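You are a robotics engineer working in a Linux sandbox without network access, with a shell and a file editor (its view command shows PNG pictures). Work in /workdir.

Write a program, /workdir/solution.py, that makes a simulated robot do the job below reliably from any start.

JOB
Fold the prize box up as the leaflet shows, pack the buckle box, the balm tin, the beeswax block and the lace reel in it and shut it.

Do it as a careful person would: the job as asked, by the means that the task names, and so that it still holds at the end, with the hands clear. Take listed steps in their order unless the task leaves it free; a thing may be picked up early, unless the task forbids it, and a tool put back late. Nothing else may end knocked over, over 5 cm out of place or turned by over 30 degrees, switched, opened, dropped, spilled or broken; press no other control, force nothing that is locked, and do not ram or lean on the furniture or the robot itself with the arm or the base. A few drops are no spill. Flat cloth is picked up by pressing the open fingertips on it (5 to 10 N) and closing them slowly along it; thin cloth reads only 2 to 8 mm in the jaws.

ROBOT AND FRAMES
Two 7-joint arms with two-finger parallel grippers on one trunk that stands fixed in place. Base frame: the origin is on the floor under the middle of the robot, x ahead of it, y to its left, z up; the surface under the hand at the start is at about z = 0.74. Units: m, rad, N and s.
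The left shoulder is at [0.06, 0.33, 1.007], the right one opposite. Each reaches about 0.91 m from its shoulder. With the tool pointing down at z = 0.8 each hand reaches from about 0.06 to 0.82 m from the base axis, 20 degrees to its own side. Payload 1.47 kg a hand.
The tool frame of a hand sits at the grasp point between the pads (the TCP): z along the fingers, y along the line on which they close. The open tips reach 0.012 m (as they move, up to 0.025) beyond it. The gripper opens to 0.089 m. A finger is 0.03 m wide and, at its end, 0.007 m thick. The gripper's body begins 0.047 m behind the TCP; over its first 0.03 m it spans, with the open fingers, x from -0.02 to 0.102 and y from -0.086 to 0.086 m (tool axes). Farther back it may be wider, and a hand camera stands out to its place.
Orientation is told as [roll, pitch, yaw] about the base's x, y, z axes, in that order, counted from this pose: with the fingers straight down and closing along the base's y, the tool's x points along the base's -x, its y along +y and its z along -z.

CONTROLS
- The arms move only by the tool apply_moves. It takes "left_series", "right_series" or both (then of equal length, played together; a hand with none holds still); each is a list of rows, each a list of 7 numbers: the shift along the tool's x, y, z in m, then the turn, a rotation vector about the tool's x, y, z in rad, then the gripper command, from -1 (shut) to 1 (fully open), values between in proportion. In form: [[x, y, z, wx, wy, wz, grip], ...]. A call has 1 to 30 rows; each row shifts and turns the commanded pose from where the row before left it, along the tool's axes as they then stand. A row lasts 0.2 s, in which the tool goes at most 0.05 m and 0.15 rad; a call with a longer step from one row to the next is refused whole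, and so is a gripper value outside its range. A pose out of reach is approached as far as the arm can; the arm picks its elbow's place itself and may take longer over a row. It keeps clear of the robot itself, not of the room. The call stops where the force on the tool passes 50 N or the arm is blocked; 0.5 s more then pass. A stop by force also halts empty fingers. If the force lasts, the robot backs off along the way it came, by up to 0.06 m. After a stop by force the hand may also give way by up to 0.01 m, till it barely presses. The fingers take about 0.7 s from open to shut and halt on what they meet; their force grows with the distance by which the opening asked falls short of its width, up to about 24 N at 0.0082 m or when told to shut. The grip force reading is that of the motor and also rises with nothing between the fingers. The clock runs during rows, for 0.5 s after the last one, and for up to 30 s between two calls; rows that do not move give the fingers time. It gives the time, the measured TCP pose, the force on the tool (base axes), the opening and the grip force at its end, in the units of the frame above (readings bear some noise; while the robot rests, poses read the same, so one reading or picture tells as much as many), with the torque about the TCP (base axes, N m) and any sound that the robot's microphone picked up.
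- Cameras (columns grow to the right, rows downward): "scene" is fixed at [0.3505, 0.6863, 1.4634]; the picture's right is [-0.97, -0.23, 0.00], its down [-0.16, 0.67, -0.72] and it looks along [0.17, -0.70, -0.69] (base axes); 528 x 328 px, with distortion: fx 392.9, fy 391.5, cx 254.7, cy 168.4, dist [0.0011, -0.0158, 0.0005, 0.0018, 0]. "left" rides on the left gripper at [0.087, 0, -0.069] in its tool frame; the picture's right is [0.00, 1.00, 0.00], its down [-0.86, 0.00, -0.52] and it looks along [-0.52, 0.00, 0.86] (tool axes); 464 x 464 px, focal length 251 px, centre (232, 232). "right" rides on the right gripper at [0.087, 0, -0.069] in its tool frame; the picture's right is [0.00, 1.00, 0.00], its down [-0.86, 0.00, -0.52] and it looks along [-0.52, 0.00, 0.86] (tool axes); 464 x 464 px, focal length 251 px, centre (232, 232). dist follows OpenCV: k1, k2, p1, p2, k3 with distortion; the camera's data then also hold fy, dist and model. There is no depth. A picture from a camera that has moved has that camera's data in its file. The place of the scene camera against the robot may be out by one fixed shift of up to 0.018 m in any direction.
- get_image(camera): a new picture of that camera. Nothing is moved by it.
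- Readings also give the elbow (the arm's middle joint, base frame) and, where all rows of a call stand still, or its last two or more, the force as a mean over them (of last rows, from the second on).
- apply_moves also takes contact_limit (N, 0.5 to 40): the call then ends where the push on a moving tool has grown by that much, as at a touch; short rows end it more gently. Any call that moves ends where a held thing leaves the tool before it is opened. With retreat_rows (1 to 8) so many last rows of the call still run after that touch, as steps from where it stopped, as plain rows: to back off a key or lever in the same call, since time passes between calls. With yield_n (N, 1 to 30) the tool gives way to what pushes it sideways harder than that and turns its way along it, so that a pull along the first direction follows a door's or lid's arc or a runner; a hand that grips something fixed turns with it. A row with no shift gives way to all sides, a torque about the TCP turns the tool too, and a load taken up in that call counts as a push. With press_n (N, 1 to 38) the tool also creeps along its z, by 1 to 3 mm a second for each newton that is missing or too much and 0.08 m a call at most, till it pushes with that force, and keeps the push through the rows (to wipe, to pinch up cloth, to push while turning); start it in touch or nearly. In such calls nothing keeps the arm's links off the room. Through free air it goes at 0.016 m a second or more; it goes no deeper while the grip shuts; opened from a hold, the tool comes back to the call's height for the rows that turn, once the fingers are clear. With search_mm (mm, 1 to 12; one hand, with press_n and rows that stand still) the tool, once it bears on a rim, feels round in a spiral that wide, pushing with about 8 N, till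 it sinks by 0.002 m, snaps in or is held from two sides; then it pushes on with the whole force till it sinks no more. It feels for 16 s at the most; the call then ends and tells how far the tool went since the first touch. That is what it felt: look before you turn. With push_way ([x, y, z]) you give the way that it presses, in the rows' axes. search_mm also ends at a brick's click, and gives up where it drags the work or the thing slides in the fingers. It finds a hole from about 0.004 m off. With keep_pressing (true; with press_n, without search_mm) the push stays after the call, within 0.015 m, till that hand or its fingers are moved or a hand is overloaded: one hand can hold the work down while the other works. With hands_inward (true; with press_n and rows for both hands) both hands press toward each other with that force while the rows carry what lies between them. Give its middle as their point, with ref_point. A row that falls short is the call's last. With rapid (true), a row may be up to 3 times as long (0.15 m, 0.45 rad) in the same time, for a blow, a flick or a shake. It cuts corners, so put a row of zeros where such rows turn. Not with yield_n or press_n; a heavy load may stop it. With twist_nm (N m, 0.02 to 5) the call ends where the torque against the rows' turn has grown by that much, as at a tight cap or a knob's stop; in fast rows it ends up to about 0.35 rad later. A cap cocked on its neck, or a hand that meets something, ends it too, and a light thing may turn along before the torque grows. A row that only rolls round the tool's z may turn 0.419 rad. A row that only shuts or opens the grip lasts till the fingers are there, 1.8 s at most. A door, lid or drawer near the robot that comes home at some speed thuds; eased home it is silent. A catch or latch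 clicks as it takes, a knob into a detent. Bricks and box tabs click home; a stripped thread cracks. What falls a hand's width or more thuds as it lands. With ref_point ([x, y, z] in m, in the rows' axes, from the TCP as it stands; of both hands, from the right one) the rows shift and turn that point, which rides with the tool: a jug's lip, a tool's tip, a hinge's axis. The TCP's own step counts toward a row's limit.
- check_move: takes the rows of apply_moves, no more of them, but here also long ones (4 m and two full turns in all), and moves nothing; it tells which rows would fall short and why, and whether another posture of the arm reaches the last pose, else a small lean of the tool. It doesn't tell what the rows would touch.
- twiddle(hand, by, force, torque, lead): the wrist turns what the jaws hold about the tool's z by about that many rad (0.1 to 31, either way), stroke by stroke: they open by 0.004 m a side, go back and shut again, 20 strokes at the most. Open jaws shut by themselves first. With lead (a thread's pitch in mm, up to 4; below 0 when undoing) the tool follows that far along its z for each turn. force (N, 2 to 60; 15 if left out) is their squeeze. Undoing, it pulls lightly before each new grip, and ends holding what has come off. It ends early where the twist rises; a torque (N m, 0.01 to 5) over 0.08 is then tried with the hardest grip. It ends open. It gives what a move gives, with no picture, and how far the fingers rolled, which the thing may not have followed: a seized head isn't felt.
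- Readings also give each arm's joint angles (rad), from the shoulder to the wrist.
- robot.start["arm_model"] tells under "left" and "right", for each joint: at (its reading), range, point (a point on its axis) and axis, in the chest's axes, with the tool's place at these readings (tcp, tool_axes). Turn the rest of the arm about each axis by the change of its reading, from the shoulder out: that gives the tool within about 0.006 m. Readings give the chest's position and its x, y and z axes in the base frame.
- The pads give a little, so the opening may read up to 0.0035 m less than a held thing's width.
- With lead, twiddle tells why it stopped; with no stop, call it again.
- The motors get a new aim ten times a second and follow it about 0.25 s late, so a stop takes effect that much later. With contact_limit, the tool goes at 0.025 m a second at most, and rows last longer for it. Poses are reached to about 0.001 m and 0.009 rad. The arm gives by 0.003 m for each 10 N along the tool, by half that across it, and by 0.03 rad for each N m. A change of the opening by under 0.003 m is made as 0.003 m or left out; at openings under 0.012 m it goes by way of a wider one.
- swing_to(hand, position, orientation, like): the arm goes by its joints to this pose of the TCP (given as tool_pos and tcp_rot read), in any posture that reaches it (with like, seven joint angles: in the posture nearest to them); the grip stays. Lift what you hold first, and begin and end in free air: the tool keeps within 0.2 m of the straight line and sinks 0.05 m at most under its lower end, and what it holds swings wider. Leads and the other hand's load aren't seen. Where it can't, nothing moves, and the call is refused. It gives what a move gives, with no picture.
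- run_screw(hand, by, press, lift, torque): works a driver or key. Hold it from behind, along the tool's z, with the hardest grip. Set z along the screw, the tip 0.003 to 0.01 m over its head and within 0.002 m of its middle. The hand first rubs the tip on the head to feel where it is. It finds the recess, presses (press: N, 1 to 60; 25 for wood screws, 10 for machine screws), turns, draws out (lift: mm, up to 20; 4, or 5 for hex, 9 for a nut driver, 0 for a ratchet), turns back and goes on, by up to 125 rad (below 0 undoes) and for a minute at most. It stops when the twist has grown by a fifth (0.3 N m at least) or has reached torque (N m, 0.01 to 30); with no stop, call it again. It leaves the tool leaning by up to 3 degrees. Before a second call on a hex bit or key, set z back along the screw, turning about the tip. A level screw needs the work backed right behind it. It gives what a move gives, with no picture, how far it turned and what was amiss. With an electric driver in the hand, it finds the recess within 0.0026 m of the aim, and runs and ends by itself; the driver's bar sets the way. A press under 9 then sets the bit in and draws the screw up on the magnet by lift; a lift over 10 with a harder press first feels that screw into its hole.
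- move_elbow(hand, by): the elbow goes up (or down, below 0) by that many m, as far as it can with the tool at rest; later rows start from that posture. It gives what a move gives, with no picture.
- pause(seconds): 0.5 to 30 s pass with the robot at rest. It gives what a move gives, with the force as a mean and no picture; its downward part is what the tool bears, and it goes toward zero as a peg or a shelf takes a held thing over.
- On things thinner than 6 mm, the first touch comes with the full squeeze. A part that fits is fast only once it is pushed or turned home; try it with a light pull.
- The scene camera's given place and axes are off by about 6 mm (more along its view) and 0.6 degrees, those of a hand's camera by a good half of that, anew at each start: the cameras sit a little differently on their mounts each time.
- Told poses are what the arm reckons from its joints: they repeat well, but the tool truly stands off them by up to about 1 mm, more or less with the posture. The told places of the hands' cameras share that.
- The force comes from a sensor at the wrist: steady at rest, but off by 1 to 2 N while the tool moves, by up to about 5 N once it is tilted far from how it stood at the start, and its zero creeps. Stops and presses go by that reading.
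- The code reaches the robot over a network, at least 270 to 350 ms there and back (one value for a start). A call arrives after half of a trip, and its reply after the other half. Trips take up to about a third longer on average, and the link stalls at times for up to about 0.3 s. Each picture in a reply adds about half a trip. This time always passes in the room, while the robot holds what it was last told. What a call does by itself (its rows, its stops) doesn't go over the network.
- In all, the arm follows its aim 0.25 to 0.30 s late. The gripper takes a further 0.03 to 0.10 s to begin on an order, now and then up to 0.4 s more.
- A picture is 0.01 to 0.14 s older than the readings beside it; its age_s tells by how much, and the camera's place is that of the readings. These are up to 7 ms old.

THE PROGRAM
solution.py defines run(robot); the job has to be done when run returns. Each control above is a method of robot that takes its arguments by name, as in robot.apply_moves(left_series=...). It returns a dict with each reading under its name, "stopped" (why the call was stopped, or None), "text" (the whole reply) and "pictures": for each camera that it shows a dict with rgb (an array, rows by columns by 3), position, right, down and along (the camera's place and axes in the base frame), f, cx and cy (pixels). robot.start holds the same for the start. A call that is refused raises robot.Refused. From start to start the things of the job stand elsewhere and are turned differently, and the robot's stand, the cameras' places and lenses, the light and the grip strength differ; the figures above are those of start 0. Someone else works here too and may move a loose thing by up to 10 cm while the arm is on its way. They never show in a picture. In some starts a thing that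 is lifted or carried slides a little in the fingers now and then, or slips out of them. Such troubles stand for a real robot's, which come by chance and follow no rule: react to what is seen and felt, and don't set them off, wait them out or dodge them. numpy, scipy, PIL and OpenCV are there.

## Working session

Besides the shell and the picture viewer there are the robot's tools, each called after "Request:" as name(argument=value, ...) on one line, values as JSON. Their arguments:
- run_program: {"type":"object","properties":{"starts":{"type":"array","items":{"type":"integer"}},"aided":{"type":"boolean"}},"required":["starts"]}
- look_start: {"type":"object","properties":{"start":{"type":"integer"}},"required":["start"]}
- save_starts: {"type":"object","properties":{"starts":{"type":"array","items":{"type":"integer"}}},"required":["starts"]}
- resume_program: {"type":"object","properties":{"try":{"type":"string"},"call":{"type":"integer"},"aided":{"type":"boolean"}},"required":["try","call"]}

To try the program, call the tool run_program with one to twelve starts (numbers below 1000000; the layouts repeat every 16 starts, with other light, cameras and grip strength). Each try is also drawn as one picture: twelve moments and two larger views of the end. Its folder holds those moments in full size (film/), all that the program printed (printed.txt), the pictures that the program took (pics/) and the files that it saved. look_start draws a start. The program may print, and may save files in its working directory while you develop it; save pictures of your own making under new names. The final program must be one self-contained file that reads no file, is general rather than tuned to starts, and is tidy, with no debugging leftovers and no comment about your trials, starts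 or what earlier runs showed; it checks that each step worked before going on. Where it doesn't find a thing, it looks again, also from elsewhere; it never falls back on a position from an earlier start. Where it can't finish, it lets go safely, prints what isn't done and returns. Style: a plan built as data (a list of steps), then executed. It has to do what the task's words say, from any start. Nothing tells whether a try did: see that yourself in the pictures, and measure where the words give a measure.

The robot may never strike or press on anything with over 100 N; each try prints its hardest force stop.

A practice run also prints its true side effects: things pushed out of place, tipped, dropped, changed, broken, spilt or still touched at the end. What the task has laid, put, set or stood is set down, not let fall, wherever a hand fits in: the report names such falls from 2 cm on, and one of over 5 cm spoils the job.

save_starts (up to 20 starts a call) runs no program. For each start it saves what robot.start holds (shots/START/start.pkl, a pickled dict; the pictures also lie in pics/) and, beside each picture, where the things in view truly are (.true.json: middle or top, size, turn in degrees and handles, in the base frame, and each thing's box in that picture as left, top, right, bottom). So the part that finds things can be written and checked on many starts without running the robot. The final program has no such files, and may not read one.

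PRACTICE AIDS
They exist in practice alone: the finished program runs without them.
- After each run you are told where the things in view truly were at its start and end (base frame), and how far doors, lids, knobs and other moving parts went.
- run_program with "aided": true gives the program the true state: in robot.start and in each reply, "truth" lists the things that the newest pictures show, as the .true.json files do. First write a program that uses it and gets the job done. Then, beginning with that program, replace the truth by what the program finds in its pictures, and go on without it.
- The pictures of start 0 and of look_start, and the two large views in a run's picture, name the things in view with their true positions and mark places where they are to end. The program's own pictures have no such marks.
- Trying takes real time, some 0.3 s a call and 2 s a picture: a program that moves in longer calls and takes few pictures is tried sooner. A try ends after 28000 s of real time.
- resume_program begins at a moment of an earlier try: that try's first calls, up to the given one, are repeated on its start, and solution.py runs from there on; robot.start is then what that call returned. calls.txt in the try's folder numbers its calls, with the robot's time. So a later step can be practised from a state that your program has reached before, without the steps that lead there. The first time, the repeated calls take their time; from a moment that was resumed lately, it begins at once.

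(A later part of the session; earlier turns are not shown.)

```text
truly, at the end (base frame, m): prize box middle [0.377, -0.196, 0.741], turned 180.0 degrees; buckle box middle [0.411, -0.17, 0.753], turned 6.0 degrees; prize box inside top [0.377, -0.198, 0.743], turned 180.0 degrees; balm tin middle [0.442, -0.216, 0.753], turned -81.0 degrees; beeswax block middle [0.384, 0.047, 0.761], turned -96.0 degrees; lace reel middle [0.494, 0.036, 0.762], turned -96.0 degrees; prize box right lid wing middle [0.291, -0.364, 0.827], turned to 93.5 degrees (shut 90.0, open 0.0); prize box right back ear middle [0.313, -0.272, 0.766], turned to 84.2 degrees (shut 90.0, open 0.0); prize box lid flap middle [0.377, -0.425, 0.87], turned to 73.7 degrees (shut 90.0, open 0.0); prize box lid middle [0.377, -0.372, 0.81], turned to -0.8 degrees (shut 90.0, open 0.0); prize box right side middle [0.286, -0.196, 0.766], turned to 89.0 degrees (shut 90.0, open 0.0); small prize board middle [0.449, 0.091, 0.746], turned -96.0 degrees; prize box wall top middle [0.378, -0.123, 0.791], turned to 86.0 degrees (shut 90.0, open 0.0); prize box left lid wing middle [0.463, -0.364, 0.827], turned to 93.5 degrees (shut 90.0, open 0.0); prize box back wall middle [0.377, -0.293, 0.756], turned to 35.1 degrees (shut 90.0, open 0.0); prize box left back ear middle [0.442, -0.272, 0.766], turned to 85.3 degrees (shut 90.0, open 0.0)
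truly, parts that move: prize box front wall turns from 90 (shut) to 0 (open) degrees: -0 at the start, -0 to 90.9 on the way, 89.4 at the end; prize box wall top turns from 90 (shut) to 0 (open) degrees: -0 at the start, -0 to 97.4 on the way, 86 at the end; prize box inner wall turns from 90 (shut) to 0 (open) degrees: -0 at the start, -0 to 108.7 on the way, 93.1 at the end; prize box right front ear turns from 90 (shut) to 0 (open) degrees: -0 at the start, -61.4 to 138.3 on the way, 89.6 at the end; prize box right side turns from 90 (shut) to 0 (open) degrees: 0 at the start, 0 to 155.5 on the way, 89 at the end; prize box left front ear turns from 90 (shut) to 0 (open) degrees: -0 at the start, -58.7 to 142.9 on the way, 89.6 at the end; prize box left side turns from 90 (shut) to 0 (open) degrees: 0 at the start, 0 to 154.6 on the way, 89.8 at the end; prize box back wall turns from 90 (shut) to 0 (open) degrees: -0 at the start, -0.3 to 89.2 on the way, 35.1 at the end
   ! lock_front 399.0 stopped in row 2 (right hand): the force on the tool passed its limit at 50 N (the readings are from after the stop); the commanded pose is now the measured one
roll the front over and lock its tabs: stopped in row 2 (right hand): the force on the tool passed its limit at 50 N (the readings are from after the stop); the commanded pose is now the measured one
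pack the buckle box: test drop
pack the buckle box: test drop
pack the balm tin: test drop
pack the balm tin: test drop
   ! pick 983.0 stopped in row 4 (left hand): the held thing left the tool; the commanded pose is now the measured one
pack the balm tin: the balm tin is not between the fingers
  look 402 t=1046 [ 375. -196. -180.] s=0.96/1378 err(2.0,-1.5,0.3) RBE=99/84 LBE=97/85 RW=111/94
pack the balm tin: not done yet
  look 422 t=1095 [ 375. -195. -180.] s=0.82/1193 err(1.0,-1.3,-0.1) RBE=103/84 LBE=99/86 RW=108/94
pack the balm tin: not done yet
  look 428 t=1111 [ 399. -182. -180.] s=0.95/1423 err(2.0,-1.6,0.0) RBE=103/84 LBE=99/86 RW=108/94
  look 442 t=1145 [ 380. -197. -180.] s=0.67/1002 err(-4.4,0.8,-0.1) RBE=103/84 LBE=102/86 BW=30/36 RW=108/94
pack the balm tin: not done yet
  look 448 t=1160 [ 393. -182. -180.] s=0.96/1449 err(2.3,-1.7,-0.2) RBE=103/84 LBE=102/86 BW=34/35 RW=109/94
  look 461 t=1194 [ 367. -196. -180.] s=0.97/1060 err(2.0,-1.4,-0.3) RBE=103/84 LBE=102/86 BW=41/35 RW=104/94
pack the balm tin: not done yet
  look 481 t=1245 [ 377. -196. -180.] s=0.83/1304 err(0.3,-0.4,-0.1) RBE=104/84 LBE=104/85 RW=109/94
pack the balm tin: not done yet
Not done: pack the balm tin; pack the beeswax block; pack the lace reel; shut the lid

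start 91: the program ran to its end; ended at 1323 s after 520 calls; force stops 0; side effects: buckle box was let fall 5 cm into its place; picture: runs/070_start91/film.png
truly, at the start (base frame, m): prize box middle [0.411, -0.125, 0.741], turned -90.0 degrees; buckle box middle [0.55, 0.165, 0.762], turned -147.0 degrees; prize box inside top [0.412, -0.125, 0.743], turned -90.0 degrees; balm tin middle [0.491, 0.258, 0.762], turned -147.0 degrees; beeswax block middle [0.407, 0.203, 0.761], turned -147.0 degrees; lace reel middle [0.466, 0.111, 0.762], turned -147.0 degrees; prize box left side middle [0.41, -0.009, 0.741], turned to 0.0 degrees (shut 90.0, open 0.0); prize box left back ear middle [0.511, -0.009, 0.741], turned to 0.0 degrees (shut 90.0, open 0.0); prize box back wall middle [0.512, -0.125, 0.741], turned to -0.0 degrees (shut 90.0, open 0.0); prize box left lid wing middle [0.611, -0.019, 0.741], turned to 0.0 degrees (shut 90.0, open 0.0); prize box left front ear middle [0.308, -0.009, 0.741], turned to -0.0 degrees (shut 90.0, open 0.0); prize box front wall middle [0.309, -0.125, 0.741], turned to -0.0 degrees (shut 90.0, open 0.0); prize box lid middle [0.608, -0.124, 0.741], turned to 0.0 degrees (shut 90.0, open 0.0); prize box right side middle [0.411, -0.241, 0.741], turned to 0.0 degrees (shut 90.0, open 0.0); prize box right back ear middle [0.512, -0.241, 0.741], turned to 0.0 degrees (shut 90.0, open 0.0); prize box wall top middle [0.282, -0.125, 0.741], turned to -0.0 degrees (shut 90.0, open 0.0)
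truly, at the end (base frame, m): prize box middle [0.393, -0.148, 0.741], turned 180.0 degrees; buckle box middle [0.429, -0.121, 0.753], turned 0.0 degrees; prize box inside top [0.393, -0.149, 0.743], turned 180.0 degrees; balm tin middle [0.436, -0.18, 0.753], turned 125.0 degrees; lace reel middle [0.466, 0.111, 0.762], turned -147.0 degrees; prize box lid flap middle [0.392, -0.375, 0.871], turned to 74.8 degrees (shut 90.0, open 0.0); prize box lid middle [0.392, -0.323, 0.811], turned to -0.5 degrees (shut 90.0, open 0.0); prize box left lid wing middle [0.479, -0.315, 0.828], turned to 91.6 degrees (shut 90.0, open 0.0); prize box right lid wing middle [0.306, -0.314, 0.828], turned to 93.4 degrees (shut 90.0, open 0.0); small prize board middle [0.481, 0.18, 0.746], turned -147.0 degrees; prize box wall top middle [0.394, -0.074, 0.791], turned to 88.8 degrees (shut 90.0, open 0.0); prize box back wall middle [0.393, -0.244, 0.756], turned to 35.4 degrees (shut 90.0, open 0.0); prize box front wall middle [0.394, -0.071, 0.766], turned to 89.4 degrees (shut 90.0, open 0.0); prize box inner wall middle [0.394, -0.078, 0.767], turned to 90.4 degrees (shut 90.0, open 0.0); prize box left back ear middle [0.457, -0.224, 0.766], turned to 84.4 degrees (shut 90.0, open 0.0); prize box right back ear middle [0.328, -0.223, 0.766], turned to 84.5 degrees (shut 90.0, open 0.0)
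truly, parts that move: prize box left side turns from 90 (shut) to 0 (open) degrees: 0 at the start, 0 to 154.2 on the way, 89.1 at the end; prize box left back ear turns from 90 (shut) to 0 (open) degrees: 0 at the start, -57.3 to 144.3 on the way, 84.4 at the end; prize box back wall turns from 90 (shut) to 0 (open) degrees: -0 at the start, -0 to 89.2 on the way, 35.4 at the end; prize box left lid wing turns from 90 (shut) to 0 (open) degrees: 0 at the start, 0 to 153.6 on the way, 91.6 at the end; prize box left front ear turns from 90 (shut) to 0 (open) degrees: -0 at the start, -57.4 to 143.9 on the way, 89.6 at the end; prize box front wall turns from 90 (shut) to 0 (open) degrees: -0 at the start, -0 to 90.6 on the way, 89.4 at the end; prize box lid turns from 90 (shut) to 0 (open) degrees: 0 at the start, -2.9 to 0 on the way, -0.5 at the end; prize box right side turns from 90 (shut) to 0 (open) degrees: 0 at the start, 0 to 154.5 on the way, 89.2 at the end
pack the buckle box: test drop
pack the buckle box: test drop
pack the balm tin: test drop
pack the balm tin: the balm tin did not lie flat
pack the balm tin: test drop
pack the balm tin: not done yet
pack the balm tin: the balm tin is not to be seen
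pack the balm tin: the balm tin is not to be seen
pack the balm tin: the balm tin is not to be seen
pack the balm tin: the balm tin is not to be seen
Not done: pack the balm tin; pack the beeswax block; pack the lace reel; shut the lid

start 92: the program ran to its end; ended at 1309 s after 520 calls; force stops 0; side effects: none; picture: runs/070_start92/film.png
truly, at the start (base frame, m): prize box middle [0.41, -0.2, 0.741], turned -68.0 degrees; buckle box middle [0.571, 0.085, 0.762], turned 95.0 degrees; prize box inside top [0.412, -0.2, 0.743], turned -68.0 degrees; balm tin middle [0.681, 0.094, 0.762], turned 95.0 degrees; beeswax block middle [0.673, 0.194, 0.761], turned 95.0 degrees; lace reel middle [0.563, 0.185, 0.762], turned 95.0 degrees; prize box right lid wing middle [0.635, -0.225, 0.741], turned to 0.0 degrees (shut 90.0, open 0.0); prize box lid middle [0.594, -0.128, 0.741], turned to 0.0 degrees (shut 90.0, open 0.0); prize box right back ear middle [0.547, -0.271, 0.741], turned to 0.0 degrees (shut 90.0, open 0.0); prize box back wall middle [0.504, -0.163, 0.741], turned to -0.0 degrees (shut 90.0, open 0.0); prize box lid flap middle [0.679, -0.094, 0.741], turned to 0.0 degrees (shut 90.0, open 0.0); small prize board middle [0.617, 0.139, 0.746], turned 95.0 degrees; prize box left lid wing middle [0.558, -0.028, 0.741], turned to 0.0 degrees (shut 90.0, open 0.0); prize box right side middle [0.453, -0.309, 0.741], turned to 0.0 degrees (shut 90.0, open 0.0); box leaflet middle [0.891, -0.17, 0.873], turned -83.0 degrees; prize box left back ear middle [0.461, -0.056, 0.741], turned to 0.0 degrees (shut 90.0, open 0.0)
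truly, at the end (base frame, m): prize box middle [0.387, -0.153, 0.741], turned 180.0 degrees; beeswax block middle [0.673, 0.194, 0.761], turned 95.0 degrees; lace reel middle [0.563, 0.185, 0.762], turned 95.0 degrees; prize box lid flap middle [0.386, -0.38, 0.871], turned to 73.7 degrees (shut 90.0, open 0.0); prize box lid middle [0.386, -0.328, 0.811], turned to -0.5 degrees (shut 90.0, open 0.0); prize box left lid wing middle [0.472, -0.321, 0.828], turned to 93.9 degrees (shut 90.0, open 0.0); prize box right lid wing middle [0.3, -0.32, 0.828], turned to 92.2 degrees (shut 90.0, open 0.0); prize box wall top middle [0.387, -0.08, 0.791], turned to 85.6 degrees (shut 90.0, open 0.0); prize box back wall middle [0.386, -0.25, 0.756], turned to 35.5 degrees (shut 90.0, open 0.0); prize box inner wall middle [0.387, -0.084, 0.767], turned to 93.5 degrees (shut 90.0, open 0.0); prize box right back ear middle [0.322, -0.229, 0.766], turned to 84.3 degrees (shut 90.0, open 0.0); prize box right front ear middle [0.325, -0.08, 0.767], turned to 89.6 degrees (shut 90.0, open 0.0); small prize board middle [0.617, 0.139, 0.746], turned 95.0 degrees; prize box right side middle [0.295, -0.153, 0.766], turned to 89.0 degrees (shut 90.0, open 0.0); blue t-shirt middle [0.582, -0.769, 0.772], its own corners (two of the hem, then the upper outer ends) [[0.661, -0.764, 0.741], [0.589, -0.773, 0.741], [0.533, -0.671, 0.741], [0.637, -0.846, 0.741]], the middle of its top edge [0.498, -0.747, 0.745], 20% lying open
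truly, parts that move: prize box right lid wing turns from 90 (shut) to 0 (open) degrees: 0 at the start, 0 to 154.5 on the way, 92.2 at the end; prize box lid turns from 90 (shut) to 0 (open) degrees: 0 at the start, -2.9 to 0.2 on the way, -0.5 at the end; prize box right back ear turns from 90 (shut) to 0 (open) degrees: 0 at the start, -57.1 to 142.1 on the way, 84.3 at the end; prize box back wall turns from 90 (shut) to 0 (open) degrees: -0 at the start, -0.7 to 89.4 on the way, 35.5 at the end; prize box lid flap turns from 90 (shut) to 0 (open) degrees: 0 at the start, 0 to 124.9 on the way, 73.7 at the end; prize box left lid wing turns from 90 (shut) to 0 (open) degrees: 0 at the start, 0 to 157.1 on the way, 93.9 at the end; prize box right side turns from 90 (shut) to 0 (open) degrees: 0 at the start, 0 to 154.1 on the way, 89 at the end; prize box left back ear turns from 90 (shut) to 0 (open) degrees: 0 at the start, -56.9 to 146.8 on the way, 85.1 at the end
pack the buckle box: test drop
pack the buckle box: test drop
pack the balm tin: test drop
pack the balm tin: test drop
pack the balm tin: the balm tin did not lie flat
pack the balm tin: not done yet
pack the balm tin: the balm tin is not to be seen
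pack the balm tin: the balm tin is not to be seen
pack the balm tin: the balm tin is not to be seen
pack the balm tin: the balm tin is not to be seen
Not done: pack the balm tin; pack the beeswax block; pack the lace reel; shut the lid

start 94: the program ran to its end; ended at 1306 s after 514 calls; force stops 0; side effects: none; picture: runs/070_start94/film.png
truly, at the start (base frame, m): prize box middle [0.599, -0.127, 0.741], turned 136.0 degrees; buckle box middle [0.624, 0.175, 0.762], turned 47.0 degrees; prize box inside top [0.598, -0.129, 0.743], turned 136.0 degrees; balm tin middle [0.705, 0.1, 0.762], turned 47.0 degrees; beeswax block middle [0.773, 0.174, 0.761], turned 47.0 degrees; lace reel middle [0.692, 0.248, 0.762], turned 47.0 degrees; prize box back wall middle [0.528, -0.2, 0.741], turned to -0.0 degrees (shut 90.0, open 0.0); prize box lid middle [0.461, -0.269, 0.741], turned to -0.0 degrees (shut 90.0, open 0.0); prize box right back ear middle [0.446, -0.118, 0.741], turned to 0.0 degrees (shut 90.0, open 0.0); prize box right lid wing middle [0.383, -0.197, 0.741], turned to 0.0 degrees (shut 90.0, open 0.0); prize box left lid wing middle [0.535, -0.345, 0.741], turned to 0.0 degrees (shut 90.0, open 0.0); prize box left back ear middle [0.612, -0.28, 0.741], turned to 0.0 degrees (shut 90.0, open 0.0); prize box lid flap middle [0.397, -0.334, 0.741], turned to 0.0 degrees (shut 90.0, open 0.0); prize box right side middle [0.516, -0.046, 0.741], turned to 0.0 degrees (shut 90.0, open 0.0); prize box left side middle [0.682, -0.208, 0.741], turned to 0.0 degrees (shut 90.0, open 0.0); prize box front wall middle [0.67, -0.055, 0.741], turned to -0.0 degrees (shut 90.0, open 0.0)
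truly, at the end (base frame, m): prize box middle [0.491, -0.115, 0.741], turned 179.0 degrees; lace reel middle [0.449, -0.091, 0.753], turned 121.0 degrees; prize box back wall middle [0.49, -0.193, 0.766], turned to 87.2 degrees (shut 90.0, open 0.0); prize box lid middle [0.491, -0.123, 0.794], turned to 90.0 degrees (shut 90.0, open 0.0); prize box left lid wing middle [0.578, -0.12, 0.775], turned to 89.2 degrees (shut 90.0, open 0.0); prize box left side middle [0.583, -0.117, 0.766], turned to 89.2 degrees (shut 90.0, open 0.0); prize box right lid wing middle [0.405, -0.118, 0.775], turned to 93.5 degrees (shut 90.0, open 0.0); prize box right side middle [0.399, -0.114, 0.766], turned to 89.2 degrees (shut 90.0, open 0.0); prize box lid flap middle [0.492, -0.05, 0.777], turned to 89.1 degrees (shut 90.0, open 0.0); prize box wall top middle [0.492, -0.042, 0.791], turned to 88.4 degrees (shut 90.0, open 0.0); prize box front wall middle [0.492, -0.039, 0.766], turned to 89.4 degrees (shut 90.0, open 0.0); small prize board middle [0.695, 0.177, 0.746], turned 47.0 degrees
truly, parts that move: prize box back wall turns from 90 (shut) to 0 (open) degrees: -0 at the start, -0.2 to 90.5 on the way, 87.2 at the end; prize box lid turns from 90 (shut) to 0 (open) degrees: -0 at the start, -2.7 to 90.2 on the way, 90 at the end; prize box right back ear turns from 90 (shut) to 0 (open) degrees: 0 at the start, -55.4 to 144 on the way, 89.4 at the end; prize box right lid wing turns from 90 (shut) to 0 (open) degrees: 0 at the start, 0 to 156.3 on the way, 93.5 at the end; prize box left lid wing turns from 90 (shut) to 0 (open) degrees: 0 at the start, 0 to 149.8 on the way, 89.2 at the end; prize box left back ear turns from 90 (shut) to 0 (open) degrees: 0 at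 the start, -61.7 to 143.4 on the way, 89.4 at the end; prize box lid flap turns from 90 (shut) to 0 (open) degrees: 0 at the start, 0 to 125.5 on the way, 89.1 at the end; prize box right side turns from 90 (shut) to 0 (open) degrees: 0 at the start, 0 to 153.6 on the way, 89.2 at the end
  look 20 t=41 [ 573. -125. -181.] s=0.98/961 err(-6.2,2.8,0.6)
  look 28 t=61 [ 545. -105. -131.] s=0.97/801 err(-5.5,4.1,0.6)
  look 31 t=67 [ 545. -106. -131.] s=0.96/1100 err(-4.8,5.7,0.5)
  look 39 t=86 [ 499. -107. -101.] s=0.96/727 err(-4.7,5.8,0.0)
   ! fold 649.8 stopped in row 4 (left hand): the held thing left the tool; the commanded pose is now the measured one
pack the buckle box: test drop
pack the buckle box: test drop
pack the balm tin: test drop
   ! pack 971.6 heard: thud
pack the balm tin: test drop
pack the beeswax block: test drop
pack the beeswax block: test drop
pack the lace reel: test drop
pack the lace reel: test drop

start 95: the program ran to its end; ended at 1323 s after 497 calls; force stops 0; side effects: pz buckle was dropped, not set down; buckle box was let fall 7 cm into its place; balm tin was let fall 4 cm into its place; picture: runs/070_start95/film.png
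truly, at the start (base frame, m): prize box middle [0.459, -0.035, 0.741], turned -147.0 degrees; buckle box middle [0.631, 0.281, 0.762], turned -144.0 degrees; prize box inside top [0.46, -0.036, 0.743], turned -147.0 degrees; balm tin middle [0.566, 0.37, 0.762], turned -144.0 degrees; beeswax block middle [0.485, 0.311, 0.761], turned -144.0 degrees; lace reel middle [0.55, 0.222, 0.762], turned -144.0 degrees; prize box right side middle [0.362, -0.098, 0.741], turned to 0.0 degrees (shut 90.0, open 0.0); prize box front wall middle [0.404, 0.05, 0.741], turned to -0.0 degrees (shut 90.0, open 0.0); prize box right front ear middle [0.306, -0.012, 0.741], turned to -0.0 degrees (shut 90.0, open 0.0); prize box wall top middle [0.389, 0.074, 0.741], turned to -0.0 degrees (shut 90.0, open 0.0); prize box inner wall middle [0.374, 0.097, 0.741], turned to -0.0 degrees (shut 90.0, open 0.0); prize box back wall middle [0.515, -0.119, 0.741], turned to -0.0 degrees (shut 90.0, open 0.0); prize box right back ear middle [0.417, -0.182, 0.741], turned to 0.0 degrees (shut 90.0, open 0.0); prize box left side middle [0.557, 0.029, 0.741], turned to 0.0 degrees (shut 90.0, open 0.0); prize box left front ear middle [0.501, 0.115, 0.741], turned to -0.0 degrees (shut 90.0, open 0.0); small prize board middle [0.561, 0.292, 0.746], turned -144.0 degrees
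truly, at the end (base frame, m): prize box middle [0.36, -0.04, 0.741], turned 180.0 degrees; buckle box middle [0.395, -0.015, 0.753], turned 1.0 degrees; prize box inside top [0.36, -0.041, 0.743], turned 180.0 degrees; balm tin middle [0.423, -0.084, 0.753], turned 56.0 degrees; beeswax block middle [0.484, 0.311, 0.761], turned -144.0 degrees; lace reel middle [0.55, 0.222, 0.762], turned -144.0 degrees; prize box lid flap middle [0.359, -0.269, 0.869], turned to 73.3 degrees (shut 90.0, open 0.0); prize box lid middle [0.359, -0.216, 0.81], turned to -0.7 degrees (shut 90.0, open 0.0); prize box right lid wing middle [0.273, -0.208, 0.827], turned to 93.5 degrees (shut 90.0, open 0.0); prize box left lid wing middle [0.445, -0.208, 0.827], turned to 93.6 degrees (shut 90.0, open 0.0); prize box wall top middle [0.36, 0.034, 0.791], turned to 89.0 degrees (shut 90.0, open 0.0); prize box back wall middle [0.359, -0.136, 0.756], turned to 34.8 degrees (shut 90.0, open 0.0); small prize board middle [0.561, 0.292, 0.746], turned -144.0 degrees; prize box inner wall middle [0.36, 0.03, 0.767], turned to 90.2 degrees (shut 90.0, open 0.0); prize box left back ear middle [0.423, -0.115, 0.766], turned to 85.3 degrees (shut 90.0, open 0.0); prize box left side middle [0.451, -0.04, 0.766], turned to 89.8 degrees (shut 90.0, open 0.0)
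truly, parts that move: prize box right side turns from 90 (shut) to 0 (open) degrees: 0 at the start, 0 to 153.6 on the way, 89.2 at the end; prize box front wall turns from 90 (shut) to 0 (open) degrees: -0 at the start, -0 to 91 on the way, 89.4 at the end; prize box right front ear turns from 90 (shut) to 0 (open) degrees: -0 at the start, -55.3 to 141.3 on the way, 89.6 at the end; prize box wall top turns from 90 (shut) to 0 (open) degrees: -0 at the start, -0 to 97.4 on the way, 89 at the end; prize box inner wall turns from 90 (shut) to 0 (open) degrees: -0 at the start, -0.3 to 99.8 on the way, 90.2 at the end; prize box back wall turns from 90 (shut) to 0 (open) degrees: -0 at the start, -0.2 to 89.2 on the way, 34.8 at the end; prize box right back ear turns from 90 (shut) to 0 (open) degrees: 0 at the start, -55.2 to 146.3 on the way, 84.4 at the end; prize box left side turns from 90 (shut) to 0 (open) degrees: 0 at the start, 0 to 154.2 on the way, 89.8 at the end
   ! pack 780.3 heard: thud
pack the buckle box: test drop
pack the buckle box: test drop
pack the balm tin: test drop
pack the balm tin: test drop
pack the balm tin: the fingers met something on their way down
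pack the balm tin: the fingers met something on their way down
pack the balm tin: the fingers met something on their way down
pack the balm tin: not done yet
pack the balm tin: the balm tin is not to be seen
pack the balm tin: the balm tin is not to be seen
Not done: pack the balm tin; pack the beeswax block; pack the lace reel; shut the lid
```

```bash
cd /workdir && ls && wc -l src/*.py && cat mk.sh && cat sub.py
```

```text
ed.py
handshape.py
kin.py
last.sh
mk.sh
mkm.sh
mont.py
o1.txt
o2.txt
off.py
old
pairs.pkl
pics
rect.py
runs
shots
solution.py
src
st.py
start0
sub.py
t1.py
t10.py
t11.py
t12.py
t13.py
t2.py
t20.py
t21.py
t22.py
t23.py
t24.py
t25.py
t26.py
t27.py
t28.py
t29.py
t3.py
t30.py
t31.py
t32.py
t33.py
t34.py
t35.pkl
t35.py
t36.py
t37.py
t38.py
t39.py
t4.py
t40.py
t41.py
t42.py
t5.py
t6.py
t7.py
t8.py
t9.py
tab.py
top.py
v
   111 src/dev.py
    10 src/exp.py
    96 src/fold0.py
   277 src/fold1.py
    89 src/job.py
   254 src/motion.py
    78 src/route.py
   578 src/see.py
   507 src/skills.py
  2000 total
#!/bin/bash
# mk.sh [options-line] [run step]
cat src/motion.py src/see.py src/route.py src/skills.py src/job.py src/dev.py > solution.py
echo "$1" >> solution.py
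if [ -n "$2" ]; then R=$(ls -d runs/$2*); L=$(grep "^$3 " $(find $R -name states.txt) | tail -1); echo "RESUME='$(echo $L | cut -d' ' -f3)'" >> solution.py; echo "$R call $(echo $L | cut -d' ' -f2)"; fi
python -c "compile(open('solution.py').read(),'s','exec')"
def sub(f,a,b,n=1):
    f='src/'+f+'.py'; s=open(f).read(); assert s.count(a)>=1,(f,a); assert n==0 or s.count(a)==n,(f,a,s.count(a)); open(f,'w').write(s.replace(a,b))
def between(f,a,b,new):
    f='src/'+f+'.py'; s=open(f).read(); i=s.index(a); j=s.index(b,i) if b else len(s); open(f,'w').write(s[:i]+new+s[j:])
```

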